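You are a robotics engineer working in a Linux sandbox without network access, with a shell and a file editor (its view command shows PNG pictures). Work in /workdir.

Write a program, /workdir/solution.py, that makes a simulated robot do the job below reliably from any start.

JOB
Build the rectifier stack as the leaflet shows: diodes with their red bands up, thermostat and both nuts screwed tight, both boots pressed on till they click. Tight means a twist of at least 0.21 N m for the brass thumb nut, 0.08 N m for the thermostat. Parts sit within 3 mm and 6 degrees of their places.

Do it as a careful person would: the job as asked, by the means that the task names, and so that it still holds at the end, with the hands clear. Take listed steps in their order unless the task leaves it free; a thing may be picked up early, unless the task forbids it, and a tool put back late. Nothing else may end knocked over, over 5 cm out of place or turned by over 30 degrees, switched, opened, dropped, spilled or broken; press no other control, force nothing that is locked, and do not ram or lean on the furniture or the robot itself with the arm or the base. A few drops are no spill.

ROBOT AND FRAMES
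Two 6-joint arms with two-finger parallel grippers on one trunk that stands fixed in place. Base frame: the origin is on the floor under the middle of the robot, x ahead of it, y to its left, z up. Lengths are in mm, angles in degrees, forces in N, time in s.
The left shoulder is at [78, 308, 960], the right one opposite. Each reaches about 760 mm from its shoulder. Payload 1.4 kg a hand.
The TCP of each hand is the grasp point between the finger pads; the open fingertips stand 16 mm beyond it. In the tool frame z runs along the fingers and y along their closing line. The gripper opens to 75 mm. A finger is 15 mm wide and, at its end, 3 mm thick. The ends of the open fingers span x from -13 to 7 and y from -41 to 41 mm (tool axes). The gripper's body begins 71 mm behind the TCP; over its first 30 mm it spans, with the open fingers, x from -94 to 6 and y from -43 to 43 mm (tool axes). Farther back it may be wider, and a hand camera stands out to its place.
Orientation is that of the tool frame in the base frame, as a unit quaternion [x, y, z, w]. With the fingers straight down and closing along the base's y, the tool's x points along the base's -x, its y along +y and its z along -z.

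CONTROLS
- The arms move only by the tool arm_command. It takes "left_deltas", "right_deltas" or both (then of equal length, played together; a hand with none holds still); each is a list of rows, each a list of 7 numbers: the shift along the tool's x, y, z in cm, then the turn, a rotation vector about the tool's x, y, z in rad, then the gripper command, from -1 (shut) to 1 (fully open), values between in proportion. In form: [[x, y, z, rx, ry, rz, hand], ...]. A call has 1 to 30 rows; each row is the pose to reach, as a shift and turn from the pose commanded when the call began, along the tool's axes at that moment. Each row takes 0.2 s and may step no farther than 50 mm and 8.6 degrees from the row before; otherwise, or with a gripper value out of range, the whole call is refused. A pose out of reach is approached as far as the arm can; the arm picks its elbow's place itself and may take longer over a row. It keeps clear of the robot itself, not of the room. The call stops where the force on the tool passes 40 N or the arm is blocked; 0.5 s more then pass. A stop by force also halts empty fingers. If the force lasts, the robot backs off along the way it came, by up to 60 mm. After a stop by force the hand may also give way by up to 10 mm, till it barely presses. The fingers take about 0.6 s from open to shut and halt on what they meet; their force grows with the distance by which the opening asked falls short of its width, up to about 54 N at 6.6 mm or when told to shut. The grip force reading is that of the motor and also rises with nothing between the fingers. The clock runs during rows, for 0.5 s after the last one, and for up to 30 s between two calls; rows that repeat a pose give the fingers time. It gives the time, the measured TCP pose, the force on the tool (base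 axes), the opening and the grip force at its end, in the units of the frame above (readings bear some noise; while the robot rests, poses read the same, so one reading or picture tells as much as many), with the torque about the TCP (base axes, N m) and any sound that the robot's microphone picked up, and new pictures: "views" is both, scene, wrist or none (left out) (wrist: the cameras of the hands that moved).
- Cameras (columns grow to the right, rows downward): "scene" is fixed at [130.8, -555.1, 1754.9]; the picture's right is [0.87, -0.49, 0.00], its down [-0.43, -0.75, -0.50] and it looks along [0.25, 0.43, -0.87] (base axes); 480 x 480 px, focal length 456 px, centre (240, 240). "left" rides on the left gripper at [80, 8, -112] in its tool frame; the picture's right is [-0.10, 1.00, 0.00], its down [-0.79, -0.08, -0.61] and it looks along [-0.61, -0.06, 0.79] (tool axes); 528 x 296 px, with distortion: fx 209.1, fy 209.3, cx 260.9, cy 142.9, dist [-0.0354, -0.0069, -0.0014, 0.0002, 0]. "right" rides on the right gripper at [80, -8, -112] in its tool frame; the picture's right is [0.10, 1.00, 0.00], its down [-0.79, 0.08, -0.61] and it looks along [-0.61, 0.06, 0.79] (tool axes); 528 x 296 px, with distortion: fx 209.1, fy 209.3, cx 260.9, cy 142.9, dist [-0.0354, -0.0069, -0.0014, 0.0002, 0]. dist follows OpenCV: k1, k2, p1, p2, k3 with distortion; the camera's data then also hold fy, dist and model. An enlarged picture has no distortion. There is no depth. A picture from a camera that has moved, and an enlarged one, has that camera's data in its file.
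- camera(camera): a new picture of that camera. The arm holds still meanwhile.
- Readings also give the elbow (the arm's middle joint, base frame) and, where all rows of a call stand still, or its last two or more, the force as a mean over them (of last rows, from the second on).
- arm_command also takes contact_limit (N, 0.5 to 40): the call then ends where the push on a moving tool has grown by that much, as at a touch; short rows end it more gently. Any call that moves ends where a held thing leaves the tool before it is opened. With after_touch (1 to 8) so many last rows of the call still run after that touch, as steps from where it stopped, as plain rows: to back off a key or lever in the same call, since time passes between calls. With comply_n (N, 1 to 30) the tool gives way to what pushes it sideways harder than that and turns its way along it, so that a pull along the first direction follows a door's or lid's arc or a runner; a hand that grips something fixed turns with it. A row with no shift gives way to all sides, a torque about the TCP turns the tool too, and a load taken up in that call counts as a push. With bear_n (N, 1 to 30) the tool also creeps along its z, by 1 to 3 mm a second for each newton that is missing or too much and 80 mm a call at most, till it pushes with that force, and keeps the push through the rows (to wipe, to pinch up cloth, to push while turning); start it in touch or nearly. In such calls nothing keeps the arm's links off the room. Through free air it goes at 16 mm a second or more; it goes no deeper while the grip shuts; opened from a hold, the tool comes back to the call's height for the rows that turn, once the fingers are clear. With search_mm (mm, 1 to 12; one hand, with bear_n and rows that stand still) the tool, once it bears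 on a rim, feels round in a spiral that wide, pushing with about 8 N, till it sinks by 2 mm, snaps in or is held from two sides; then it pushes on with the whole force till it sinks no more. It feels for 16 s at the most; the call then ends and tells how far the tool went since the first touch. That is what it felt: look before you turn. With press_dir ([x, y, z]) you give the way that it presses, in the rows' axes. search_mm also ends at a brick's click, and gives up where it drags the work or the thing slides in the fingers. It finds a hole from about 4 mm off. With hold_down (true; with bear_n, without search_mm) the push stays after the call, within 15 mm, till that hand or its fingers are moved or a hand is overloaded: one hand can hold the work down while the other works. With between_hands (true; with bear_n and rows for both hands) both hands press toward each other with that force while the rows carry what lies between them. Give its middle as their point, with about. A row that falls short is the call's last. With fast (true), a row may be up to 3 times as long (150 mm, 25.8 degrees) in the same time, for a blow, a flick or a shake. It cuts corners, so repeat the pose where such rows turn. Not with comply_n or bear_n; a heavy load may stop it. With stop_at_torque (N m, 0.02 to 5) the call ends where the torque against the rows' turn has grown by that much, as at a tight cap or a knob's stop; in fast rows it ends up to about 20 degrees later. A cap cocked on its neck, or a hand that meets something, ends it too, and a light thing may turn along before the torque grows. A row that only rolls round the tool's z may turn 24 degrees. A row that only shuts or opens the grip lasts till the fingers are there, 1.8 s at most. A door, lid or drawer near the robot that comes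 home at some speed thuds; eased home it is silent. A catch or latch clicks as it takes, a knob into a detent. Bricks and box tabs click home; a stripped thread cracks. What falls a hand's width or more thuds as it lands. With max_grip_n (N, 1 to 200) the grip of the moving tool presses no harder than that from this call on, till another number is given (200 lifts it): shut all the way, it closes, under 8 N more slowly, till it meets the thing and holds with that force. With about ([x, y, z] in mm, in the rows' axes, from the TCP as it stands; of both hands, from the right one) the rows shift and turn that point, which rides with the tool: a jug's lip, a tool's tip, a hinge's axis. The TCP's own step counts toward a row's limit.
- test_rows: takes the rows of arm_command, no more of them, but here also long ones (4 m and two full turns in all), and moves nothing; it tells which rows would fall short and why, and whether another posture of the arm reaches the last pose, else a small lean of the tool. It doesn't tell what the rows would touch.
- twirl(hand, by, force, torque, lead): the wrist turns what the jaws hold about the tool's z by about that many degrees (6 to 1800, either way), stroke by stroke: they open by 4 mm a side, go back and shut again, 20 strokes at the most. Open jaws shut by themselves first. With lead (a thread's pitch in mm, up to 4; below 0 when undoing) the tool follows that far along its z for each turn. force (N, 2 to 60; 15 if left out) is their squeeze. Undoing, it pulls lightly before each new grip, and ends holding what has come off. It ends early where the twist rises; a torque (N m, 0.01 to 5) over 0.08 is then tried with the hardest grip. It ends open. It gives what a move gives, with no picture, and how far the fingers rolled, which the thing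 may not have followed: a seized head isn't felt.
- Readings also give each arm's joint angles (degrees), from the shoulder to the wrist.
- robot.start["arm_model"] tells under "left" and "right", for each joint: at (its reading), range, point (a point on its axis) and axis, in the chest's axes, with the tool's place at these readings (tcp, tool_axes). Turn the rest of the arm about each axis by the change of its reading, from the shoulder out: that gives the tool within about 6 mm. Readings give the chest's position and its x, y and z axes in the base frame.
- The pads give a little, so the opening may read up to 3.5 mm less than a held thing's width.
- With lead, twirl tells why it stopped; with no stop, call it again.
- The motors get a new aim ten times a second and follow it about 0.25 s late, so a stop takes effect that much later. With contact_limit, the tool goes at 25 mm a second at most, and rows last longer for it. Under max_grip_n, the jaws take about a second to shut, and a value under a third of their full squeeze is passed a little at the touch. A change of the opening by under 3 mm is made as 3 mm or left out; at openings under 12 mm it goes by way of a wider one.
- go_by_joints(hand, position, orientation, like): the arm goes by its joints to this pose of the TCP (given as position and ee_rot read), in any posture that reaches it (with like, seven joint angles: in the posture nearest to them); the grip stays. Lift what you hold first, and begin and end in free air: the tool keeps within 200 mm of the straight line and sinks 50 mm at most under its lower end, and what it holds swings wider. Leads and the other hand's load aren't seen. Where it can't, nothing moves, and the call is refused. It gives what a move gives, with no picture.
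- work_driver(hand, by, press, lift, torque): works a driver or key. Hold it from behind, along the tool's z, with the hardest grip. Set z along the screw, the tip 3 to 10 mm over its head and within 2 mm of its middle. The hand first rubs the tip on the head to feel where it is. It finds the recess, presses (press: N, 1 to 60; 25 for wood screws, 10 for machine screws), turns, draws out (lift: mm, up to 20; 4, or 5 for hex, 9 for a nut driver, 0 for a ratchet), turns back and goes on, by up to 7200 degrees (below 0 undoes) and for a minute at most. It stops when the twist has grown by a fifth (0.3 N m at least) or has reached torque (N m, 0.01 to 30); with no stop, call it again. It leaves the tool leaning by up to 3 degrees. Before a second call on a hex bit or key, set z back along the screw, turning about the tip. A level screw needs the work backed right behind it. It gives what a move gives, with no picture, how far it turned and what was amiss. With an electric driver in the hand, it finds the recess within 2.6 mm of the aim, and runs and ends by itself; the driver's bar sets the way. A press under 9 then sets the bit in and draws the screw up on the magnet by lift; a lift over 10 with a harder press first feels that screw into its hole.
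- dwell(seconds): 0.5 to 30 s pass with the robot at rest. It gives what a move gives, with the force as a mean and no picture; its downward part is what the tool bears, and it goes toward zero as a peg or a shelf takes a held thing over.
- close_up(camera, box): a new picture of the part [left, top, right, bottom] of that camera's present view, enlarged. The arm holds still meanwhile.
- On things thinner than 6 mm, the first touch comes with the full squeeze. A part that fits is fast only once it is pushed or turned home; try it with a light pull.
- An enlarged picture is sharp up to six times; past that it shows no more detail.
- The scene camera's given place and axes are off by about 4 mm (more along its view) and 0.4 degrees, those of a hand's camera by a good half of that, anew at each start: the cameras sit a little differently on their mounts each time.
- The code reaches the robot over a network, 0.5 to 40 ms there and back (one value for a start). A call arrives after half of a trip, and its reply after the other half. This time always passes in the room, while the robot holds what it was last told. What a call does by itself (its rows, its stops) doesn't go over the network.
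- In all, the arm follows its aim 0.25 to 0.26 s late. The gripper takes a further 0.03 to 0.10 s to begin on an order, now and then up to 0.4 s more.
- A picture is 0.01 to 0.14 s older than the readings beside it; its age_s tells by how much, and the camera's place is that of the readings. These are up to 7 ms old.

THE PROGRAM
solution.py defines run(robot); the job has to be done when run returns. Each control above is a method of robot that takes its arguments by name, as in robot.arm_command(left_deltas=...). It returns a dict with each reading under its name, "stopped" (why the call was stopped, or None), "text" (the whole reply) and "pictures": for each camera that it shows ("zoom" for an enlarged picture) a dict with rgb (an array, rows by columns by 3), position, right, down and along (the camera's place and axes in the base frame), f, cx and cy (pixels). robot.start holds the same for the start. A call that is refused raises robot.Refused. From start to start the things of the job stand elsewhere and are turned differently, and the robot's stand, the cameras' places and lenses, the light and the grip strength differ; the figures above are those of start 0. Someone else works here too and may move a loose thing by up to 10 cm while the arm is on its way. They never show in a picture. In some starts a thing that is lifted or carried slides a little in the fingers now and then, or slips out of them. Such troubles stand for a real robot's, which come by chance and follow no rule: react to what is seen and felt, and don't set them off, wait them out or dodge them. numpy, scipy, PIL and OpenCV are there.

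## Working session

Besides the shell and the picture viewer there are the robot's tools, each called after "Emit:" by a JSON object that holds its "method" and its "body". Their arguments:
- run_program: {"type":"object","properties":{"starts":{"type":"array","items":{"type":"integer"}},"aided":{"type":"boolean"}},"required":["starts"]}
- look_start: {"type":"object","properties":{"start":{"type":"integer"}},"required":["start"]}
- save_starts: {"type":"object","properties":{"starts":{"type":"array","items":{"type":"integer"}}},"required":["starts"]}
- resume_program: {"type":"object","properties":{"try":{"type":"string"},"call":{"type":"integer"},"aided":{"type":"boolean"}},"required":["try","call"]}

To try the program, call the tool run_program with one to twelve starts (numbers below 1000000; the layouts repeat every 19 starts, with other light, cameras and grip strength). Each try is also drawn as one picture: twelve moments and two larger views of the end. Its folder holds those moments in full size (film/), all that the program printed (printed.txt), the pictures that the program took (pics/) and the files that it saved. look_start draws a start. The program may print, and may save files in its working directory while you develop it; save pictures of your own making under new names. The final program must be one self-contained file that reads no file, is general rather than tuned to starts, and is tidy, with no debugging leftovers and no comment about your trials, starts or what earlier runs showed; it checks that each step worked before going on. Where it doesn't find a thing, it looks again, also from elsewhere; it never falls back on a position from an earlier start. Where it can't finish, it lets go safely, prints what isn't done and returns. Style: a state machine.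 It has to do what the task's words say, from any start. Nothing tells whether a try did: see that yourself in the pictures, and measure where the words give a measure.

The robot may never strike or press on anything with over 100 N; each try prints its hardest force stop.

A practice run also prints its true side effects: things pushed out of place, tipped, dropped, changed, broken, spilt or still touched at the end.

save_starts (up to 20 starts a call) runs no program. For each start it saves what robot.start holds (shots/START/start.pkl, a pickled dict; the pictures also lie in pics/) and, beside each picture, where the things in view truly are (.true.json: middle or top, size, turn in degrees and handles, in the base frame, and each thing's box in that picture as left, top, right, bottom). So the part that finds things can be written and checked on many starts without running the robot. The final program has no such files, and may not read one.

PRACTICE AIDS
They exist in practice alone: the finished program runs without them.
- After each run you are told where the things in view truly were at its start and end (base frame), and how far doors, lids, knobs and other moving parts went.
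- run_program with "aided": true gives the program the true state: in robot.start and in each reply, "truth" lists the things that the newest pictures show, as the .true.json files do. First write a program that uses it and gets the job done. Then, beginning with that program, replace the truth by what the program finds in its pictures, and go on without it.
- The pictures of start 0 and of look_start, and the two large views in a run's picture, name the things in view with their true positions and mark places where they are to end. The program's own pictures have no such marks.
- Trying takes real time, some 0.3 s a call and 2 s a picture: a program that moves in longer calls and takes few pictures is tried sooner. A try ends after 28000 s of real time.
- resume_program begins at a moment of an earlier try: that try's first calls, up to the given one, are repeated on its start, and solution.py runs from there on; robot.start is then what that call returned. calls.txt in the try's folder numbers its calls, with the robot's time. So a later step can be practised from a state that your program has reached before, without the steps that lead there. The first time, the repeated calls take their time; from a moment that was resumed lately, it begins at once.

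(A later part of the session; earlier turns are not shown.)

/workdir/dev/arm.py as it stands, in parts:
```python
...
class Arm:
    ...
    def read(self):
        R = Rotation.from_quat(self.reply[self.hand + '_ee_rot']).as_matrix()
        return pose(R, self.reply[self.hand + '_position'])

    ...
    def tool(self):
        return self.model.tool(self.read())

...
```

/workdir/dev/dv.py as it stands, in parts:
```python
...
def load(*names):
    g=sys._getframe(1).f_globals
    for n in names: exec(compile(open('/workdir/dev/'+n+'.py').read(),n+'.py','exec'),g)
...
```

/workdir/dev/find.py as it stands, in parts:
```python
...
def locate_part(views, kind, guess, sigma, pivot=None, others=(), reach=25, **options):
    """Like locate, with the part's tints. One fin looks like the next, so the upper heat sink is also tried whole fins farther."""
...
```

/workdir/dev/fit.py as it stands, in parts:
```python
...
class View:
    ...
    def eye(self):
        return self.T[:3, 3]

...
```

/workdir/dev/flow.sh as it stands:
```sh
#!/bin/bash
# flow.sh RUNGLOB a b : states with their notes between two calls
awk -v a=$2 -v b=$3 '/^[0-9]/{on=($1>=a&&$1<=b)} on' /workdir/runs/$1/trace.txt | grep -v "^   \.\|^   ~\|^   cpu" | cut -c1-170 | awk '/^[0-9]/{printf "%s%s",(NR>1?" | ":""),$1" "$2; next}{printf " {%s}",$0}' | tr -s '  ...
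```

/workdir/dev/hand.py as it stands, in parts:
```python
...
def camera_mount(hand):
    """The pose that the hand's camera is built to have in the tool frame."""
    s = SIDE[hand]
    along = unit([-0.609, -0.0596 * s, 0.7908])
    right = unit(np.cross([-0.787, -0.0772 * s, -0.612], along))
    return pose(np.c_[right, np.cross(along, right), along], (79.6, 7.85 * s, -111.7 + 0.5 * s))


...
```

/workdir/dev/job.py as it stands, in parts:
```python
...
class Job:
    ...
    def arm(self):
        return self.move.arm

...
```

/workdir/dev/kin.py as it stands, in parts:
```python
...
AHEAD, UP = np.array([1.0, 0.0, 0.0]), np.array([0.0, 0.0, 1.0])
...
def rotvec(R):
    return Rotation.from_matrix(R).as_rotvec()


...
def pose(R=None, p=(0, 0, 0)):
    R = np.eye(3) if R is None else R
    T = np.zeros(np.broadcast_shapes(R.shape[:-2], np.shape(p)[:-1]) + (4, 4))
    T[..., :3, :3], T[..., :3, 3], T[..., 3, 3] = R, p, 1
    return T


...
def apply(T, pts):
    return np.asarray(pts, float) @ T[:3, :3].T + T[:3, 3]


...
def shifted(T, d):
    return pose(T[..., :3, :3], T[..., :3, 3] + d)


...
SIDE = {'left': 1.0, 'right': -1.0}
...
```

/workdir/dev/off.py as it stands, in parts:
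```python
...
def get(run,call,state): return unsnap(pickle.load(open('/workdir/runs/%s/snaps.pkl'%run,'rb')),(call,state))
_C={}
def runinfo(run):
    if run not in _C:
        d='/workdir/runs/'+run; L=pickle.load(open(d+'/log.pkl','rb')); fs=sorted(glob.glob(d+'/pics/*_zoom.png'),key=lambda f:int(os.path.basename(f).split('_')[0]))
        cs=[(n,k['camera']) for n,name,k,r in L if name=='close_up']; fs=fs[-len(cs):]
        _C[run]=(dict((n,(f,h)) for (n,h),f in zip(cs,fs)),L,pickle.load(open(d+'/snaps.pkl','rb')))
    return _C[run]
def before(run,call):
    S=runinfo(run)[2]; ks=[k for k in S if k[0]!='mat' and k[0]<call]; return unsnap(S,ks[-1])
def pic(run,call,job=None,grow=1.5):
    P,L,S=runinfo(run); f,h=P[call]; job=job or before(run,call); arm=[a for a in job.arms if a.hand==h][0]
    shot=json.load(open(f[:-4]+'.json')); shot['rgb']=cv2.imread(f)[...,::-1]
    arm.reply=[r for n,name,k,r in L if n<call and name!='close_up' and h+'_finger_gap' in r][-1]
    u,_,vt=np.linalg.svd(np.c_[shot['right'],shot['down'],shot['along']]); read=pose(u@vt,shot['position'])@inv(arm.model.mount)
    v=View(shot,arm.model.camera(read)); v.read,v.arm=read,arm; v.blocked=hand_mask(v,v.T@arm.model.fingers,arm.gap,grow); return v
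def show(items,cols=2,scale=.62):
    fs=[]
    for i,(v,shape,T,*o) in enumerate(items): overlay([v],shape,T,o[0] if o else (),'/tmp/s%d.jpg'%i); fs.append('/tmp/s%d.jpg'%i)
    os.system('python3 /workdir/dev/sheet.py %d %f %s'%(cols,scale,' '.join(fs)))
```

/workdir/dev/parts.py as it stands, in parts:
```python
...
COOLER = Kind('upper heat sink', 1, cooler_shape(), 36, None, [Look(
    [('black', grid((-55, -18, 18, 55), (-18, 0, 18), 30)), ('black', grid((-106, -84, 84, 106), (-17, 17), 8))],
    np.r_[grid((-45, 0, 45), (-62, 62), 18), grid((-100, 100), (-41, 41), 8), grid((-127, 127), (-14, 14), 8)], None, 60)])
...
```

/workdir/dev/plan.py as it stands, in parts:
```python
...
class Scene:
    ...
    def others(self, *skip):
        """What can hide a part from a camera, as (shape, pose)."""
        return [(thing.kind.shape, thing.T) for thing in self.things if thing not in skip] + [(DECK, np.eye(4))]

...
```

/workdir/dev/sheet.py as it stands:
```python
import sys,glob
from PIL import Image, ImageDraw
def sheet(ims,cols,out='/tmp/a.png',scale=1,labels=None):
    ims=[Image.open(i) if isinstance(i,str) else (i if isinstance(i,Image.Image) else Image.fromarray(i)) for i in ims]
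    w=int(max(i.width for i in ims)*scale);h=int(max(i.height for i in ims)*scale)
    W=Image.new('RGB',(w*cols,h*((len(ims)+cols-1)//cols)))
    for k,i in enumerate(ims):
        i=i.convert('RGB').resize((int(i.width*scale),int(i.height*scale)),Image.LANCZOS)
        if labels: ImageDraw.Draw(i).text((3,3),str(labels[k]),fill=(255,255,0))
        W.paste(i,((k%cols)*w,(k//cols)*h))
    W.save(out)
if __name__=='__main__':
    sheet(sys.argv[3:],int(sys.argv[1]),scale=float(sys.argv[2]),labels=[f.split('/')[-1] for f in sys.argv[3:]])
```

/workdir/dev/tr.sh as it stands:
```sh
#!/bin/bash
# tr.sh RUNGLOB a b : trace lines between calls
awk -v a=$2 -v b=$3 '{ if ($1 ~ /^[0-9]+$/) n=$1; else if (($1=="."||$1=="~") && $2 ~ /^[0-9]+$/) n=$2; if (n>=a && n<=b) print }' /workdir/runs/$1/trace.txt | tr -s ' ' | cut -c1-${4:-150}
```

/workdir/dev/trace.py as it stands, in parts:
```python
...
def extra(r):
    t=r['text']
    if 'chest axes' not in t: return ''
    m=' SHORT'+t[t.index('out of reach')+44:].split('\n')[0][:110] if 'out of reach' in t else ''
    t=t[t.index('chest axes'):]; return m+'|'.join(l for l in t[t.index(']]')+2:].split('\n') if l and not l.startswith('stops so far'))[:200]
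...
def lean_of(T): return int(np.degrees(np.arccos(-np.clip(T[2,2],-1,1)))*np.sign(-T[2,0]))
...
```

```bash
cd /workdir/dev; ./flow.sh '045*148' 405 480 | cut -c1-220; echo; ./tr.sh '045*148' 415 462 170 | grep '~' | tac | awk '!/~/ || !s[$2 $3]++' | tac
```

```text
406 INSERT | 410 LOWER | 413 VERIFY {CHECK 0.92 211 [0.67 -0.52 1.8] 0.17 0.17 } | 415 CHOOSE_PART | 415 PLAN {move drag left lean 45 w 8.2 cost 17.2 from [766 196 732] r 713 to [662 256 732]} | 415 INSPECT | 419 SEARCH 

 ~ 415 look_at_base 0.86/0.87 n125 d [0.55 -0.99 1.5] r [0.23 -0.06 -0.16]
 ~ 415 look_at_seat 0.92/0.93 n211 d [0.72 -0.47 0.16] r [-0.08 -0.01 0.07]
 ~ 419 look_at 0.14/0.14 n689 d [-2.9 0.20 0.44] r [0.62 1.2 0.19]
 ~ 426 look_at 0.33/0.50 n582 d [15.1 6.9 9.0] r [-2.8 3.0 1.6]
 ~ 433 look_at 0.20/0.36 n173 d [23.1 -23.8 3.9] r [3.4 3.9 -7.2]
 ~ 440 look_at 0.11/0.14 n633 d [-4.1 1.7 -0.10] r [-2.3 3.1 -1.9]
 ~ 447 look_at 0.72/0.79 n662 d [5.3 2.3 -5.8] r [-0.20 -0.54 0.28]
 ~ 460 look_at 0.56/0.62 n345 d [16.1 -7.1 0.59] r [4.4 2.2 -3.5]
```

```bash
cd /workdir/dev; ./tr.sh '045*148' 415 520 200 | grep -v '~' | grep -v '^ *\.' | head -60; d=$(ls -d /workdir/runs/045*148); python3 sheet.py 3 0.5 $d/o0419_look_at.jpg $d/o0426_look_at.jpg $d/o0433_look_at.jpg $d/o0440_look_at.jpg $d/o0447_look_at.jpg $d/o0460_look_at.jpg
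```

```text
 CHECK 0.92 211 [0.67 -0.52 1.8] 0.17 0.17 
415 CHOOSE_PART 
415 PLAN upper heat sink
 move drag left lean 45 w 8.2 cost 17.2 from [766 196 732] r 713 to [662 256 732]
415 INSPECT upper heat sink
419 SEARCH upper heat sink
 at [771 197 730] 0.60
424 PLAN upper heat sink
 move drag left lean 49 w 8.2 cost 20.8 from [771 197 730] r 718 to [667 257 730]
424 INSPECT upper heat sink
426 SEARCH upper heat sink
 at [769 197 731] 0.61
431 PLAN upper heat sink
 move rake left lean 35 w 0 cost -7.1 from [769 197 731] r 716 to [682 247 731]
431 INSPECT upper heat sink
433 SEARCH upper heat sink
 at [782 181 732] 0.57
438 PLAN upper heat sink
 move drag left lean 51 w 8.2 cost 27.3 from [782 181 732] r 731 to [678 241 732]
438 INSPECT upper heat sink
440 SEARCH upper heat sink
 at [770 196 731] 0.65
445 PLAN upper heat sink
 move drag left lean 48 w 8.2 cost 18.3 from [770 196 731] r 717 to [666 256 731]
445 INSPECT upper heat sink
447 GRASP upper heat sink
450 DRAG upper heat sink
453 SEARCH upper heat sink
 at [669 252 730] 0.65
458 PLAN upper heat sink
 move relay left lean 44 w 54 cost 7.7 from [669 252 730] r 611 to [355 165 730]
458 INSPECT upper heat sink
460 PLAN upper heat sink
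 move relay left lean 41 w 57 cost 10.2 from [685 246 731] r 627 to [280 215 730]
460 INSPECT upper heat sink
461 GRASP upper heat sink
465 CARRY upper heat sink
466 SET_DOWN upper heat sink
473 PLAN upper heat sink
 move build left lean 10 w 54 cost 0.32 from [281 231 731] r 231 to [339 -72 803]
473 INSPECT upper heat sink
475 GRASP upper heat sink
479 CARRY upper heat sink
481 ALIGN upper heat sink
483 INSERT upper heat sink
487 ALIGN upper heat sink
489 INSERT upper heat sink
493 LOWER upper heat sink
496 VERIFY upper heat sink
 CHECK 0.88 611 [0.32 1.3 0.39] -0.03 0.22 
498 CHOOSE_PART 
498 PLAN collar
 move relay right lean 34 w 28 cost 6.0 from [682 -331 730] r 622 to [310 -560 730]
498 INSPECT collar
502 SEARCH collar
 at [683 -330 730] 0.80
507 PLAN collar
 move relay right lean 39 w 28 cost 7.0 from [683 -330 730] r 623 to [390 -560 730]
507 INSPECT collar
509 GRASP collar
```

View /tmp/a.png

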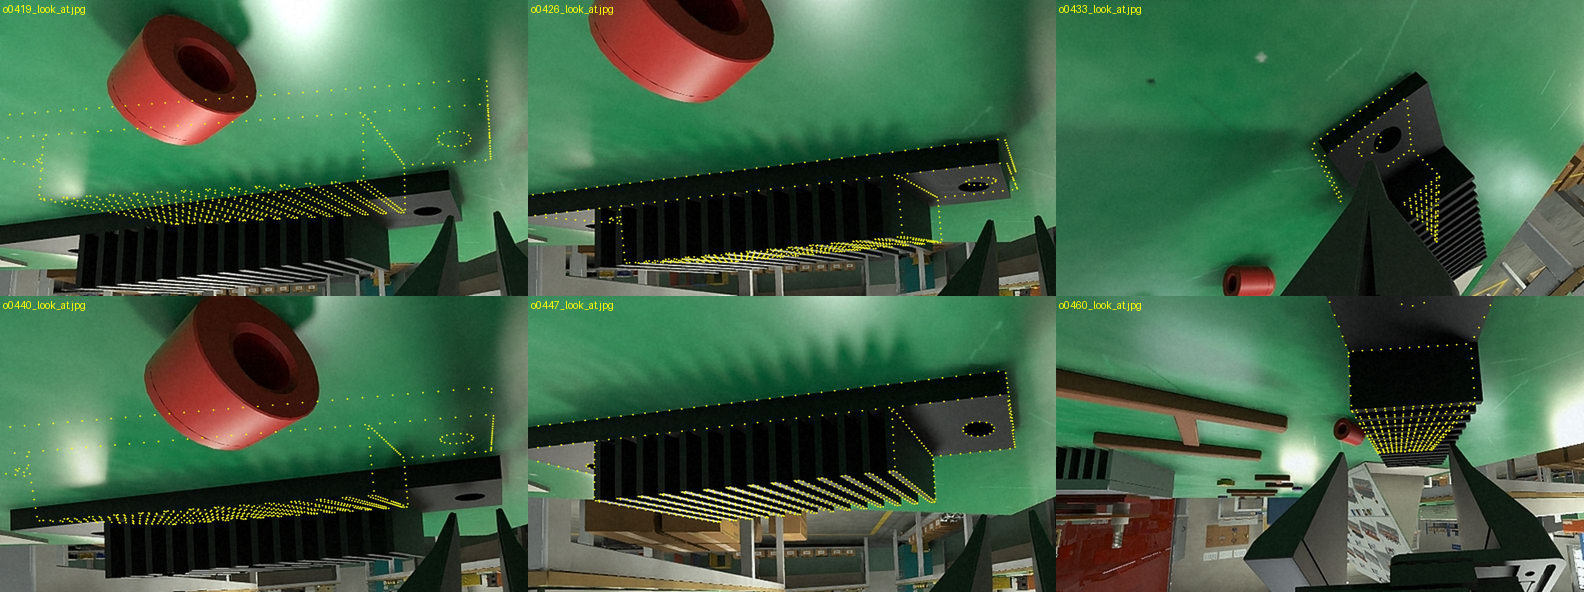

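```bash
cd /workdir/dev; ./tr.sh '045*148' 415 448 260 | grep '^ *\.' | head -20; cat > /tmp/b1.py <<'E'
exec(open('/workdir/dev/off.py').read())
run=os.path.basename(glob.glob('/workdir/runs/045*148')[0])
P,L,S=runinfo(run)
for c in (419,426,433,440,447):
    job=before(run,c); v=pic(run,c,job); arm=v.arm
    r=arm.reply
    print(c,'eye',v.eye.round(1),'tool',arm.tool[:3,3].round(1),'lean',lean_of(arm.tool),'joints',r[arm.hand+'_joint angles'],'F',r[arm.hand+'_force'])
    part=job.part
    best=None
    for dz in (0,10,20,-10):
        f=locate_part([v],COOLER,shifted(part.T,dz*UP),(9,9,8,4,4,5),part.middle,job.scene.others(part),110,bred=4)
        if best is None or f.merit>best.merit: best=f
    print('   ',round(best.merit,2),round(best.share,2),(apply(best.T,[0,0,18])-part.middle).round(1),np.degrees(rotvec(best.T[:3,:3]@part.T[:3,:3].T)).round(1))
E
python3 /tmp/b1.py
```

```text
 . anchor 417 was [0.93 2.1 0.03] now [-0.20 -0.20 0.00] 
 . 448 l grasp z 748.2 lag [-0.42 0.04 0.10] [-0.30 0.10 -0.10] F [4 -1 -1] tq 0.00 gap 18.6 
419 eye [583.5 211.2 813. ] tool [702.9 280.9 794.2] lean 46 joints [7.1, 71.8, 0.0, 40.5, 22.6, 119.0, 30.1] F [-10.2, 1.0, 1.1]
    0.53 0.53 [29.9  1.8 29.4] [-3.6  2.7  3.5]
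426 eye [581.5 213.7 798.9] tool [701.9 282.9 785.6] lean 49 joints [7.4, 70.0, 0.0, 47.6, 15.1, 120.5, 28.3] F [-1.1, -0.8, -2.7]
    0.62 0.62 [14.2  1.5 12. ] [-0.9 -0.1  1.2]
433 eye [645.2 376.4 872.9] tool [715.1 279.6 800.1] lean 36 joints [3.6, 71.7, 0.0, 38.4, 28.2, 83.3, -71.8] F [-10.8, 0.6, 1.9]
    0.75 0.75 [27.   0.5 34. ] [ 0.9 -5.2  0.1]
440 eye [596.4 200.  793.9] tool [718.2 268.1 787.9] lean 52 joints [8.8, 73.4, 0.0, 42.0, 14.2, 121.5, 28.4] F [-10.8, 1.9, 0.7]
    0.55 0.55 [  9.2 -31.  -10.9] [-10.5  13.1  -1.2]
447 eye [584.3 212.6 809.6] tool [705.1 280.6 793.3] lean 48 joints [7.4, 71.8, 0.0, 41.4, 20.5, 119.9, 28.1] F [-6.1, 1.8, -0.4]
    0.79 0.79 [ 5.3  2.3 -5.8] [-0.2 -0.6  0.3]
```

```bash
cd /workdir/dev; cat hand.py | sed -n 1,213p
```

```text
# ---------------------------------------------------------------- the hand

FULL_GAP = 75.0
EASY_ELBOW, STRETCHED_ELBOW = np.radians([35, 24])
PLATFORM = Shape().block(-400, 160, -445, 445, 795, 865)
DECK = Shape().block(-400, 150, -435, 435, 795, 860)


def camera_mount(hand):
    """The pose that the hand's camera is built to have in the tool frame."""
    s = SIDE[hand]
    along = unit([-0.609, -0.0596 * s, 0.7908])
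    right = unit(np.cross([-0.787, -0.0772 * s, -0.612], along))
    return pose(np.c_[right, np.cross(along, right), along], (79.6, 7.85 * s, -111.7 + 0.5 * s))


def hand_hulls(gap):
    """Convex pieces of the gripper (tool frame) for an opening."""
    profile = ((16.0, -5.5, 2.5), (-13.0, -34.0, 8.0), (-36.0, -56.0, 18.0), (-58.0, -78.0, 27.0))
    hulls = []
    for s in (-1, 1):
        cuts = [[(x, s * (gap / 2 + y), z) for x in (7.0, back) for y in (0, thick)] for z, back, thick in profile]
        hulls += [a + b for a, b in zip(cuts, cuts[1:])]
        hulls.append([(x, s * (gap / 2 + y), z) for x in (7, -94) for y in (-50, 27) for z in (-57, -72)])
    hulls.append([(x, y, z) for x in (7, -94) for y in (-48, 48) for z in (-68, -102)])
    return [np.array(h, float) for h in hulls]


def hand_balls(hand, gap):
    """Balls (x, y, z, radius; tool frame) that fill the fingers, the gripper, its camera and the wrist."""
    balls = []
    for s in (-1, 1):
        for z, r in ((14.5, 1.5), (11, 1.8), (7, 2.1), (2, 2.5), (-4, 3.1), (-11, 3.8), (-20, 5.4), (-32, 8), (-48, 11.5)):
            front, back = 6.5 - r, z - 21.5 + 1.4 * r
            for x in np.linspace(back, front, int(np.ceil((front - back) / (3.5 * r))) + 1):
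                balls.append((x, s * (gap / 2 + r), z, r))
        balls += [(x, s * (gap / 2 + 17), -64, 10) for x in (-3, -25, -47, -69, -85)]
    balls += [(x, y, -86, 20) for x in (-14, -44, -74) for y in (-26, 0, 26)]
    balls += [(-44, 0, -125, 34), (-44, 0, -172, 48)]
    balls += [(x, 8 * SIDE[hand], -116, r) for x, r in ((10, 7), (32, 7), (54, 7), (83, 16))]
    return np.array(balls, float)


def body_room(read, opening):
    """How much nearer to its own platform the robot would let the hand come, at poses as the motors read them."""
    half = opening / 2
    balls = np.array([(x, y, z, 17) for x in (-73, -4) for y in (-half - 28, half + 28) for z in (-46, -64)]
                     + [(-78, y, -88, 17) for y in (-26, 26)]
                     + [(85, 0, -126, 24), (-44, 0, -188, 32), (0, -half - 5, 16, 16), (0, half + 5, 16, 16)])
    return (PLATFORM.distance(apply_all(read, balls[:, :3])) - balls[:, 3]).min(-1)


def hand_mask(view, tool, gap, grow):
    """The pixels that the gripper hides; `tool` is its pose in the view's frame."""
    mask = np.zeros((view.height, view.width), np.uint8)
    for hull in hand_hulls(gap):
        px = view.project(apply(tool, hull))[0]
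        cv2.fillConvexPoly(mask, cv2.convexHull(np.clip(px, -4000, 4000).round().astype(np.int32)), 1)
    k = 2 * int(np.ceil(grow * view.f / 140)) + 1
    return cv2.dilate(mask, cv2.getStructuringElement(cv2.MORPH_ELLIPSE, (k, k))) > 0


# ------------------------------------------------------------- calibration


class ArmModel:
    """Where the camera and the fingers truly are for a pose that the motors read.

    The unknowns are six joint offsets, the sag of four joints under their load,
    the pose of the arm's foot and the pose of the camera on its mount.
    """

    USUAL = np.r_[np.zeros(6), 0.04, 0.05, 0.35, 0.8, 0, 0, 0, 0, -0.9, 0, np.zeros(6)]
    DOUBT = np.r_[0.8, 0.8, 0.8, 2.2, 2, 2.2, 0.05, 0.2, 0.4, 0.3, 5, 4, 4, 0.5, 0.7, 0.5, 2.5, 2.5, 3, 0.25, 0.25, 0.25]
    MASSES = np.array([0.0, 1.4, 1.0, 0.47, 0.4, 0.9])
    least_elbow = EASY_ELBOW

    def __init__(self, hand):
        self.hand = hand
        self.x = self.USUAL.copy()
        self.mount = camera_mount(hand)
        self.fingers = inv(self.mount)

    def loads(self, q):
        """Gravity's torque on each joint (N m)."""
        p, axes, T = map(np.array, arm_chain(self.hand, q))
        middles = np.array([p[1], (p[1] + p[2]) / 2, (p[2] + p[3]) / 2, p[4], p[5], apply(T, [-44, 0, -90])])
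        mass = np.cumsum(self.MASSES[::-1])[::-1, None]
        lever = np.cumsum((self.MASSES[:, None] * middles)[::-1], 0)[::-1] - mass * p
        return 0.00981 * (axes[:, 1] * lever[:, 0] - axes[:, 0] * lever[:, 1])

    def bend(self, q):
        return np.radians(self.x[:6] + np.r_[0, self.x[6:10], 0] * self.loads(q))

    def foot(self):
        return twist(np.eye(4), np.r_[self.x[10:13], np.radians(self.x[13:16])], arm_base(self.hand))

    def lens(self):
        return self.mount @ pose(rot(np.radians(self.x[19:22])), self.x[16:19])

    def camera(self, read):
        """The true pose of the camera for a tool pose as read."""
        q = solve_arm(self.hand, read)
        return self.foot() @ arm_chain(self.hand, q + self.bend(q))[2] @ self.lens()

    def tool(self, read):
        return self.camera(read) @ self.fingers

    def flange(self, tool):
        """The poses to solve the arm for, to have the fingers truly at `tool`."""
        return inv(self.foot()) @ tool @ inv(self.lens() @ self.fingers)

    def command(self, tool):
        """The pose to command, to have the fingers truly at `tool`; short of it where the elbow would get too straight."""
        q = solve_arm(self.hand, self.flange(tool))
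        q = q - self.bend(q - self.bend(q))
        return arm_chain(self.hand, q + max(self.least_elbow - q[2], 0) * np.array([0, -0.5, 1, -0.5, 0, 0]))[2]

    def nodded(self, tool, degrees):
        """A tool pose with the wrist bent down farther."""
        q = solve_arm(self.hand, self.command(tool))
        return self.tool(arm_chain(self.hand, q + np.radians([0, 0, 0, degrees, 0, 0]))[2])

    def slack(self, tool, opening=FULL_GAP):
        """Room left to the limits of the arm and to the robot's body at true tool poses (mm or degrees)."""
        q = solve_arm(self.hand, self.flange(tool)) - np.radians(self.x[:6])
        q_room = np.degrees(np.minimum(q - JOINT_LOW, JOINT_HIGH - q))
        q_room[..., 3] -= 8 * ramp(np.abs(q[..., 5]), 0.35, 1.05) * (q[..., 3] > 0)
        elbow = 2 * np.degrees(q[..., 2] - self.least_elbow) + 3
        body = body_room(arm_chain(self.hand, q)[2], opening) - 3
        return np.min([elbow, q_room.min(-1), body], 0)

    def sensitivity(self, read, point):
        """How a point that rides with the camera shifts and turns with each unknown."""
        q = solve_arm(self.hand, read)
        p, axes, T = map(np.array, arm_chain(self.hand, q + self.bend(q)))
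        camera = T @ self.lens()

        def turns(axis, origin):
            return np.radians(np.c_[np.cross(axis, point - origin), axis])

        joints = turns(axes, p)
        return np.vstack([joints, (joints * self.loads(q)[:, None])[1:5],
                          np.eye(3, 6), turns(np.eye(3), arm_base(self.hand)),
                          np.c_[camera[:3, :3].T, np.zeros((3, 3))], turns(camera[:3, :3].T, camera[:3, 3])]).T


class Calibration:
    """Estimates both arms' models, and the base's pose, from pictures of the base."""

    NOISE = np.diag(np.r_[[0.6] * 3, np.radians([0.13] * 3)] ** 2)

    def __init__(self, models, base):
        self.models, self.base, self.sightings = models, base, []
        self.n = len(ArmModel.USUAL)
        self.prior = np.diag(1 / np.r_[ArmModel.DOUBT, ArmModel.DOUBT, 60, 60, 0.3] ** 2)
        self.cov = np.linalg.inv(self.prior)

    def top(self):
        return apply(self.base, [0, 0, PLATE_Z])

    def slope(self, hand, read):
        """How the base's pose as seen, less its pose as assumed, changes with each unknown."""
        J = np.zeros((6, 2 * self.n + 3))
        first = self.n * list(SIDE).index(hand)
        J[:, first:first + self.n] = self.models[hand].sensitivity(read, self.top())
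        J[[0, 1, 5], [-3, -2, -1]] = -1
        return J

    def doubt(self, hand, read):
        """Standard deviations (mm, degrees) of where a picture from that pose will show the base."""
        J = self.slope(hand, read)
        return np.sqrt(np.diag(J @ self.cov @ J.T + self.NOISE)) * np.repeat([1, 180 / np.pi], 3)

    def gain(self, hand, read, noise):
        J = self.slope(hand, read)
        return np.linalg.slogdet(np.eye(6) + np.linalg.solve(noise + self.NOISE, J @ self.cov @ J.T))[1]

    def add(self, hand, view, fit):
        self.sightings.append((hand, view.read, inv(view.T) @ fit.T, 4 * fit.cov + self.NOISE))
        for _ in range(3):
            self.improve()

    def improve(self):
        H = self.prior.copy()
        g = self.prior @ np.concatenate([m.USUAL - m.x for m in self.models.values()] + [np.zeros(3)])
        for hand, read, seen, cov in self.sightings:
            T = self.models[hand].camera(read) @ seen
            error = np.r_[apply(T, [0, 0, PLATE_Z]) - self.top(), rotvec(T[:3, :3] @ self.base[:3, :3].T)]
            W = np.linalg.inv(cov)
            W = W / max(1.0, error @ W @ error / 25) ** (0.5 if len(self.sightings) < 6 else 1.0)
            J = self.slope(hand, read)
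            H += J.T @ W @ J
            g -= J.T @ W @ error
        self.cov = np.linalg.inv(H)
        step = self.cov @ g
        for k, model in enumerate(self.models.values()):
            model.x = model.x + step[k * self.n:(k + 1) * self.n]
        self.base = twist(self.base, np.array([step[-3], step[-2], 0, 0, 0, step[-1]]), self.top())


def finger_shape(gap):
    """The outline of both fingertips as the hand's camera sees it (tool frame)."""
    outer = ((6.5, 2.4, 15.6), (6.5, 2.95, 13.5), (6.5, 4.68, 4), (6.5, 6.42, -6), (6.5, 8.1, -14))
    back = ((5, -0.19, 16), (-5.5, -0.15, 16), (-13, -0.12, 8.5), (-25, 0.35, -4))
    end = ((6.5, 0.2, 15.15), (6.5, 1.0, 15.9), (6.5, 1.9, 16))
    shape = Shape()
    for s in (-1, 1):
        for chain in (outer, back, end):
            pts = [(x, s * (gap / 2 + y), z) for x, y, z in chain]
            shape.lines += list(zip(pts, pts[1:]))
    return shape
```

```bash
cd /workdir/dev; cat > /tmp/b1.py <<'E'
exec(open('/workdir/dev/off.py').read())
run=os.path.basename(glob.glob('/workdir/runs/045*148')[0])
P,L,S=runinfo(run)
for n,name,k,r in L:
    if n in (416,417,418,419,420,425,426,427,432,433,434,439,440,441,446,447):
        if name=='close_up':
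            sh=json.load(open(P[n][0][:-4]+'.json')); print(n,name,np.round(sh['position'],1),sh.get('age_s'),r.get('time'))
        else: print(n,name,len(k.get('left_deltas',[])),k.get('fast'),r['time'],r['left_position'],r['left_force'],r['left_joint angles'],r['stopped'],extra(r))
items=[]
for c in (419,420,433,434,440,441):
    job=before(run,c if c in(419,433,440) else c-1); v=pic(run,c,job)
    items.append((v,COOLER.shape,job.part.T))
show(items,2,.5)
E
python3 /tmp/b1.py; cat arm.py
```

```text
416 arm_command 0 None 822.2 [146.8, 574.1, 1007.1] [0.0, 0.7, 0.5] [-71.1, 7.7, 0.0, 89.4, 76.8, 92.3, -0.3] None 
417 go_by_joints 0 None 822.9 [146.5, 574.4, 1007.1] [-0.1, -1.3, -1.2] [-71.1, 7.7, 0.0, 89.4, 76.8, 92.3, -0.4] None 
418 arm_command 27 None 829.9 [719.1, 279.8, 815.5] [-10.2, 1.0, 1.1] [7.1, 71.8, 0.0, 40.5, 22.6, 119.0, 30.1] None 
419 close_up [600.2 211.3 820.4] 0.113 None
420 close_up [597.1 211.6 818. ] 0.128 None
425 arm_command 17 None 847.4 [717.4, 281.7, 807.3] [-1.1, -0.8, -2.7] [7.4, 70.0, 0.0, 47.6, 15.1, 120.5, 28.3] None 
426 close_up [598.2 213.7 806.9] 0.135 None
427 close_up [599.2 213.  808.8] 0.114 None
432 arm_command 20 None 860.8 [733.5, 279.5, 823.4] [-10.8, 0.6, 1.9] [3.6, 71.7, 0.0, 38.4, 28.2, 83.3, -71.8] None 
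433 close_up [658.4 375.5 887.3] 0.11 None
434 close_up [656.2 375.5 882.3] 0.139 None
439 arm_command 18 None 878.5 [732.7, 266.3, 810.7] [-10.8, 1.9, 0.7] [8.8, 73.4, 0.0, 42.0, 14.2, 121.5, 28.4] None 
440 close_up [612.9 199.4 803.2] 0.123 None
441 close_up [612.2 199.5 804.7] 0.132 None
446 arm_command 14 None 895.2 [720.9, 279.4, 814.9] [-6.1, 1.8, -0.4] [7.4, 71.8, 0.0, 41.4, 20.5, 119.9, 28.1] None 
447 close_up [601.  212.6 817.3] 0.12 None

# ------------------------------------------------------------------ an arm

SWING_REACH = 470.0


class Trouble(Exception):
    """Something went other than planned, and the state at hand can't mend it."""


class Arm:
    """One arm. Its methods take true poses of the fingers."""

    def __init__(self, robot, hand):
        self.robot, self.hand, self.side = robot, hand, SIDE[hand]
        self.model = ArmModel(hand)
        self.reply = robot.start
        self.commanded = self.read()
        self.opening = self.gap
        self.adrift = False
        self.hold = None
        self.lags, self.shunned = [], []
        self.lens = robot.start['pictures'][hand]
        self.balance = np.ones(3, np.float32)

    def read(self):
        R = Rotation.from_quat(self.reply[self.hand + '_ee_rot']).as_matrix()
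        return pose(R, self.reply[self.hand + '_position'])

    @property
    def gap(self):
        return float(self.reply[self.hand + '_finger_gap'])

    @property
    def torque(self):
        return np.array(self.reply[self.hand + '_wrist_torque'], float)

    @property
    def tool(self):
        return self.model.tool(self.read())

    @property
    def aim(self):
        return self.model.tool(self.commanded)

    def play(self, commands, openings=None, **options):
        """One call with these poses (as the motors read them); gives why it stopped, if it did."""
        openings = [self.opening] * len(commands) if openings is None else openings
        back = inv(self.commanded)
        rows = []
        for T, opening in zip(commands, openings):
            D = back @ T
            grip = np.clip(2 * opening / FULL_GAP - 1, -1, 1)
            rows.append([float(v) for v in (*D[:3, 3] / 10, *rotvec(D[:3, :3]), grip)])
        self.reply = self.robot.arm_command(**{self.hand + '_deltas': rows}, **options)
        self.opening = openings[-1]
        stopped, short = self.reply['stopped'], 'out of reach' in self.reply['text']
        if short and max(np.divide(apart(self.read(), commands[-1]), (9, 4))) > 1:
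            stopped = stopped or 'the pose is out of reach'
        self.commanded = self.read() if stopped else commands[-1]
        self.adrift |= bool(stopped or short)
        if stopped and 'left the tool' in stopped:
            raise Trouble('a part slipped out of the fingers')
        return stopped

    def anchor(self):
        """In free air, set the command anew where a call has shifted it by an unknown amount."""
        if self.adrift:
            T = self.read()
            try:
                self.reply = self.robot.go_by_joints(hand=self.hand, position=T[:3, 3].tolist(),
                                                     orientation=Rotation.from_matrix(T[:3, :3]).as_quat().tolist(),
                                                     like=list(self.reply[self.hand + '_joint angles']))
            except self.robot.Refused:
                return
            self.commanded, self.adrift = T, False

    def heard(self, sound):
        return any(line.startswith('heard') and sound in line for line in self.reply['text'].split('\n'))

    def run(self, commands, **options):
        """Play any number of rows, split where they step too far."""
        rows, last = [], self.commanded
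        for T in commands:
            d, a = apart(last, T)
            pieces = int(max(np.ceil(d / 48), np.ceil(a / 8.3), 1))
            rows += [blend(last, T, (k + 1) / pieces) for k in range(pieces)]
            last = T
        while rows:
            count = next((k for k, T in enumerate(rows[:30]) if apart(self.commanded, T)[1] > 160), 30)
            stopped = self.play(rows[:count], **options)
            if stopped:
                return stopped
            rows = rows[count:]
        return None

    def rows(self, tools, step):
        """Commands that pass through the tool poses at an even pace, easing in and out, and slowly with a stretched arm."""
        stretch = ramp(solve_arm(self.hand, self.model.flange(np.array(tools)))[1:, 2], EASY_ELBOW, STRETCHED_ELBOW)
        steps = step + stretch * min(10 - step, 0)
        cost = np.cumsum([0] + [max(d / s, a / min(7.0, s / 2), 1e-6) for s, (d, a) in zip(steps, map(apart, tools, tools[1:]))])
        n = int(np.ceil(cost[-1]))
        marks = np.linspace(0, 1, n + 1)[1:] if n < 3 else np.r_[0.4, np.linspace(1.2, n - 0.2, n), n + 0.6, n + 1] / (n + 1)
        places = np.minimum(np.interp(marks * cost[-1], cost, np.arange(len(tools))), len(tools) - 1 - 1e-9)
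        return [self.model.command(blend(tools[int(k)], tools[int(k) + 1], k % 1)) for k in places]

    def arc(self, tool, count=16):
        """The tool poses on the way to a pose when each joint turns evenly; but the arm swings round only while it is drawn in."""
        q0, q1 = solve_arm(self.hand, self.commanded), solve_arm(self.hand, self.model.command(tool))
        r0, r1 = (reach(self.hand, T[:3, 3]) for T in (self.aim, tool))
        share = np.clip((SWING_REACH - min(r0, r1)) / (abs(r1 - r0) + 1), 0.3, 1) if abs(q1[0] - q0[0]) > 0.15 else 1
        shares = np.linspace(np.zeros(6), np.ones(6), count)
        shares[:, 0] = ramp(shares[:, 0], 0, share) if r1 > r0 else ramp(shares[:, 0], 1 - share, 1)
        return np.array([self.model.tool(arm_chain(self.hand, q)[2]) for q in (q0 + shares * (q1 - q0))[:-1]] + [tool])

    def over(self, tool, height):
        """The pose above another, and as little ahead of it as the robot's platform asks for."""
        options = shifted(tool, height * UP + np.outer(np.arange(0, 13, 2), AHEAD))
        return options[np.argmax(self.model.slack(options, self.opening) > 1)]

    def swing(self, tool, step=40.0):
        self.anchor()
        return self.run(self.rows(self.arc(tool), step))

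    def line(self, tool, step=20.0, **options):
        """Go straight to a pose."""
        return self.run(self.rows([self.aim, tool], step), **options)

    def rise(self, height, step=12.0):
        return self.line(self.over(self.aim, height), step)

    def note_lag(self):
        """In free air, note how far the fingers have come to rest from their aim."""
        tool, aim = self.tool, self.aim
        self.lags = self.lags[-3:] + [np.r_[tool[:3, 3] - aim[:3, 3], rotvec(tool[:3, :3] @ aim[:3, :3].T)]]

    def toward(self, tool):
        """The aim that puts the fingers at a pose if they trail it as they have lately."""
        return twist(tool, -np.mean(self.lags, 0), tool[:3, 3])

    def grip(self, opening, **options):
        """Move the fingers and wait for them."""
        self.play([self.commanded] * 3, [opening] * 3, **options)
        return self.gap

    def picture(self, points=None, margin=12.0, grow=1.5):
        """A view enlarged to the given points and a margin (mm) round them; else of all above the gripper."""
        height, width = self.lens['rgb'].shape[:2]
        centre, f = np.array([self.lens['cx'], self.lens['cy']]), self.lens['f']
        low, high = centre + f * np.array([-0.93, -0.68]), centre + f * np.array([0.93, 0.36])
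        if points is not None:
            c = apply(inv(self.model.camera(self.read())), points)
            depth = np.maximum(c[:, 2:], 30)
            xy = np.clip(c[:, :2] / depth, -1.3, 1.3)
            px = centre + f * xy * (1 + self.lens['dist'][0] * (xy ** 2).sum(1, keepdims=True))
            low, high = (np.clip(v, 0, (width, centre[1] + 0.4 * f)) for v in
                         ((px - f * margin / depth).min(0), (px + f * margin / depth).max(0)))
        size = np.array([width, height], float)
        half = size * np.clip(((high - low) / size).max(), 1 / 5.5, 1) / 2
        middle = np.clip((low + high) / 2, half, size - half)
        box = [float(v) for v in (*(middle - half), *(middle + half))]
        shot = self.robot.close_up(camera=self.hand, box=box)['pictures']['zoom']
        u, _, vt = np.linalg.svd(np.c_[shot['right'], shot['down'], shot['along']])
        read = pose(u @ vt, shot['position']) @ inv(self.model.mount)
        view = View(shot, self.model.camera(read))
        view.read, view.arm = read, self
        view.blocked = hand_mask(view, view.T @ self.model.fingers, self.gap, grow)
        return view


def polar_pose(hand, azimuth, radius, z, lean=0.0, turn=0.0):
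    """A tool pose by its bearing (degrees, outward positive) and distance from the arm's axis."""
    a = np.radians(azimuth) * SIDE[hand]
    p = arm_base(hand) + radius * np.array([np.cos(a), np.sin(a), 0])
    return pose(tool_rot(a + np.radians(turn), np.radians(lean)), (p[0], p[1], z))
```

View /tmp/a.png

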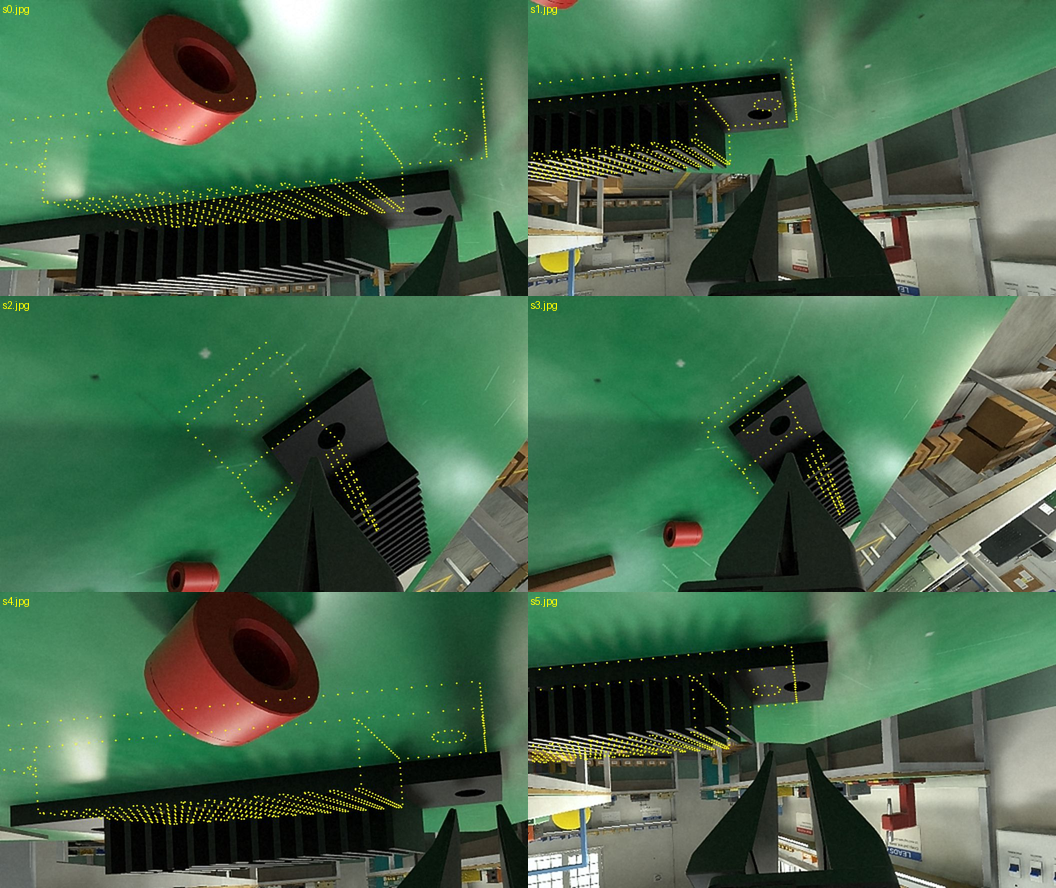

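```bash
cd /workdir/dev; cat > /tmp/b2.py <<'E'
exec(open('/workdir/dev/off.py').read())
rows=[]
for d in sorted(glob.glob('/workdir/runs/045_start*'))+sorted(glob.glob('/workdir/runs/044_start*')):
    if d.endswith('.link') or not os.path.exists(d+'/log.pkl'): continue
    run=os.path.basename(d); P,L,S=runinfo(run); last={}; lastk={}
    for n,name,k,r in L:
        if name!='close_up':
            for h in SIDE:
                if h+'_position' in r: last[h]=r
            lastk=k
        else:
            h=k['camera']; sh=json.load(open(P[n][0][:-4]+'.json')); r0=last[h]
            T=pose(Rotation.from_quat(r0[h+'_ee_rot']).as_matrix(),r0[h+'_position'])@camera_mount(h)
            rows.append((run,n,h,np.linalg.norm(T[:3,3]-sh['position']),r0[h+'_joint angles'][3],len(lastk.get(h+'_deltas',[])),r0[h+'_position']))
    _C.clear()
e=np.array([r[3] for r in rows]); print(len(e),np.percentile(e,[50,90,95,99,100]).round(2))
for r in rows:
    if r[3]>0.8: print(r[0],r[1],r[2],round(r[3],1),'elbow',r[4],'rows',r[5],r[6])
E
python3 /tmp/b2.py | head -90
```

```text
2388 [0.5  0.83 0.94 1.27 6.01]
045_start136 65 left 0.9 elbow 83.6 rows 3 [371.5, 299.5, 937.1]
045_start136 447 left 0.8 elbow 42.6 rows 19 [720.3, 494.0, 800.8]
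045_start136 888 left 0.9 elbow 97.2 rows 16 [393.4, 226.3, 784.6]
045_start142 13 left 0.9 elbow 52.9 rows 8 [366.9, 2.8, 961.0]
045_start142 49 left 0.9 elbow 92.6 rows 9 [370.3, 106.6, 932.5]
045_start142 54 left 1.1 elbow 98.0 rows 12 [366.6, -7.7, 1017.7]
045_start142 58 left 0.9 elbow 53.6 rows 11 [366.6, 2.3, 939.6]
045_start142 60 left 1.1 elbow 62.5 rows 10 [507.6, 227.7, 1014.9]
045_start142 120 left 0.8 elbow 37.3 rows 10 [422.6, 46.7, 931.2]
045_start142 263 left 1.0 elbow 47.1 rows 18 [643.9, 47.9, 796.1]
045_start142 268 left 0.9 elbow 46.4 rows 7 [641.8, 50.9, 783.9]
045_start142 271 left 1.1 elbow 131.5 rows 3 [381.5, 269.5, 771.5]
045_start142 276 left 1.2 elbow 130.9 rows 7 [384.0, 270.0, 783.5]
045_start142 278 left 0.9 elbow 107.5 rows 17 [425.8, 251.8, 786.7]
045_start142 297 left 0.9 elbow 75.4 rows 30 [407.3, 9.6, 823.3]
045_start142 303 left 0.8 elbow 71.7 rows 8 [406.9, 10.4, 856.1]
045_start142 304 left 0.8 elbow 71.7 rows 8 [406.9, 10.4, 856.1]
045_start142 306 left 1.0 elbow 41.5 rows 17 [656.8, 190.2, 793.3]
045_start142 331 left 1.0 elbow 108.9 rows 6 [399.5, 33.1, 814.8]
045_start142 332 left 1.0 elbow 108.9 rows 6 [399.5, 33.1, 814.8]
045_start142 340 left 0.9 elbow 109.3 rows 6 [398.3, 33.6, 813.4]
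045_start142 341 left 0.9 elbow 109.3 rows 6 [398.3, 33.6, 813.4]
045_start142 399 left 1.0 elbow 108.4 rows 6 [399.2, 31.0, 814.6]
045_start142 400 left 1.0 elbow 108.4 rows 6 [399.2, 31.0, 814.6]
045_start142 412 left 0.9 elbow 82.7 rows 15 [542.5, 76.1, 780.0]
045_start142 419 left 0.9 elbow 43.2 rows 6 [549.8, 76.1, 793.2]
045_start142 435 left 1.3 elbow 119.3 rows 18 [340.2, 466.3, 791.2]
045_start142 451 left 0.9 elbow 95.3 rows 6 [384.9, 77.7, 832.8]
045_start142 452 left 0.9 elbow 95.3 rows 6 [384.9, 77.7, 832.8]
045_start142 502 left 0.8 elbow 82.8 rows 7 [404.8, 20.0, 859.5]
045_start142 514 left 0.8 elbow 83.3 rows 8 [403.0, 19.3, 859.3]
045_start142 535 left 1.1 elbow 100.1 rows 7 [556.1, 363.2, 788.1]
045_start142 541 left 0.9 elbow 38.2 rows 14 [663.9, 363.4, 793.1]
045_start142 546 left 1.1 elbow 41.5 rows 7 [656.4, 361.1, 773.5]
045_start142 551 left 0.9 elbow 102.4 rows 2 [399.9, 33.0, 874.0]
045_start142 552 left 1.2 elbow 102.4 rows 2 [399.9, 33.0, 874.0]
045_start142 818 left 0.9 elbow 49.5 rows 22 [610.7, 507.4, 789.1]
045_start142 823 left 1.0 elbow 51.0 rows 7 [610.0, 506.5, 778.7]
045_start142 859 left 0.8 elbow 106.6 rows 23 [310.2, 56.6, 860.2]
045_start142 883 left 1.3 elbow 53.9 rows 23 [713.2, 425.7, 790.3]
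045_start142 888 left 1.4 elbow 53.4 rows 7 [715.4, 426.7, 778.9]
045_start142 891 left 1.1 elbow 92.4 rows 18 [334.6, -48.9, 854.9]
045_start142 892 left 1.1 elbow 92.4 rows 18 [334.6, -48.9, 854.9]
045_start142 900 left 1.4 elbow 93.0 rows 6 [336.8, -50.9, 845.3]
045_start142 901 left 1.5 elbow 93.0 rows 6 [336.8, -50.9, 845.3]
045_start142 908 left 1.3 elbow 92.4 rows 6 [336.0, -50.5, 855.9]
045_start142 909 left 1.3 elbow 92.4 rows 6 [336.0, -50.5, 855.9]
045_start143 21 left 0.9 elbow 52.9 rows 8 [366.8, 597.8, 960.1]
045_start143 51 left 0.8 elbow 94.5 rows 21 [510.5, 324.1, 939.7]
045_start143 55 left 1.0 elbow 64.0 rows 19 [509.5, 221.6, 961.5]
045_start143 61 left 0.8 elbow 115.8 rows 10 [331.2, 106.6, 1001.3]
045_start143 125 left 0.8 elbow 122.3 rows 7 [217.2, 559.2, 789.7]
045_start143 127 left 0.9 elbow 85.4 rows 17 [462.2, 313.9, 861.5]
045_start143 157 left 1.0 elbow 128.6 rows 7 [476.0, 218.5, 767.9]
045_start143 285 left 1.0 elbow 94.1 rows 7 [339.9, -23.8, 782.6]
045_start143 301 left 0.9 elbow 107.1 rows 6 [363.0, 138.1, 835.1]
045_start143 302 left 0.9 elbow 107.1 rows 6 [363.0, 138.1, 835.1]
045_start143 312 left 0.9 elbow 104.1 rows 9 [362.6, 137.5, 855.1]
045_start143 313 left 0.9 elbow 104.1 rows 9 [362.6, 137.5, 855.1]
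045_start143 322 left 0.9 elbow 112.7 rows 26 [344.1, 150.2, 822.8]
045_start143 323 left 0.9 elbow 112.7 rows 26 [344.1, 150.2, 822.8]
045_start143 429 left 1.0 elbow 122.3 rows 8 [397.6, 286.3, 785.8]
045_start143 434 left 1.0 elbow 123.2 rows 7 [418.2, 262.5, 802.4]
045_start143 458 left 0.8 elbow 109.1 rows 7 [349.1, 150.0, 859.1]
045_start143 459 left 0.8 elbow 109.1 rows 7 [349.1, 150.0, 859.1]
045_start143 502 right 0.9 elbow 44.3 rows 6 [414.2, 91.5, 866.4]
045_start143 503 right 0.9 elbow 44.3 rows 6 [414.2, 91.5, 866.4]
045_start143 708 left 1.0 elbow 124.8 rows 14 [489.4, 227.4, 778.2]
045_start143 713 left 1.0 elbow 124.4 rows 7 [489.8, 226.1, 766.3]
045_start143 747 left 0.8 elbow 144.0 rows 20 [408.8, 368.1, 776.8]
045_start147 55 left 0.9 elbow 84.8 rows 6 [465.6, 146.4, 1034.5]
045_start147 66 left 0.9 elbow 84.7 rows 3 [355.4, 303.6, 939.2]
045_start147 167 left 0.9 elbow 94.5 rows 8 [304.8, 307.6, 1001.5]
045_start147 223 left 0.9 elbow 54.2 rows 8 [390.8, 557.0, 960.7]
045_start147 251 left 1.1 elbow 94.5 rows 7 [214.9, 490.5, 1002.4]
045_start147 295 left 0.8 elbow 94.8 rows 2 [174.3, 516.2, 1001.8]
045_start147 311 left 1.1 elbow 53.9 rows 8 [295.8, 646.4, 961.3]
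045_start148 7 left 0.9 elbow 94.8 rows 8 [297.0, 385.2, 998.7]
045_start148 19 left 0.9 elbow 53.5 rows 8 [455.6, 457.8, 956.7]
045_start148 27 right 0.8 elbow 94.7 rows 8 [295.9, -386.4, 999.0]
045_start148 47 left 1.0 elbow 94.6 rows 22 [312.5, -61.4, 995.0]
045_start148 52 left 1.3 elbow 54.7 rows 13 [478.4, -104.8, 966.3]
045_start148 54 left 1.2 elbow 58.6 rows 21 [398.0, 19.5, 924.8]
045_start148 56 left 1.2 elbow 114.7 rows 22 [355.4, 117.4, 965.9]
045_start148 58 left 0.9 elbow 53.3 rows 21 [291.5, -141.1, 1021.6]
045_start148 60 left 1.1 elbow 112.0 rows 13 [326.4, 27.3, 1022.8]
045_start148 62 left 0.9 elbow 85.8 rows 19 [246.2, -61.6, 1007.0]
045_start148 77 right 0.9 elbow 119.8 rows 11 [244.9, -26.8, 973.9]
045_start148 96 left 0.8 elbow 104.1 rows 26 [312.5, -11.7, 799.6]Traceback (most recent call last):
  File "/tmp/b2.py", line 18, in <module>
    if r[3]>0.8: print(r[0],r[1],r[2],round(r[3],1),'elbow',r[4],'rows',r[5],r[6])
                 ~~~~~^^^^^^^^^^^^^^^^^^^^^^^^^^^^^^^^^^^^^^^^^^^^^^^^^^^^^^^^^^^^
BrokenPipeError: [Errno 32] Broken pipe
```

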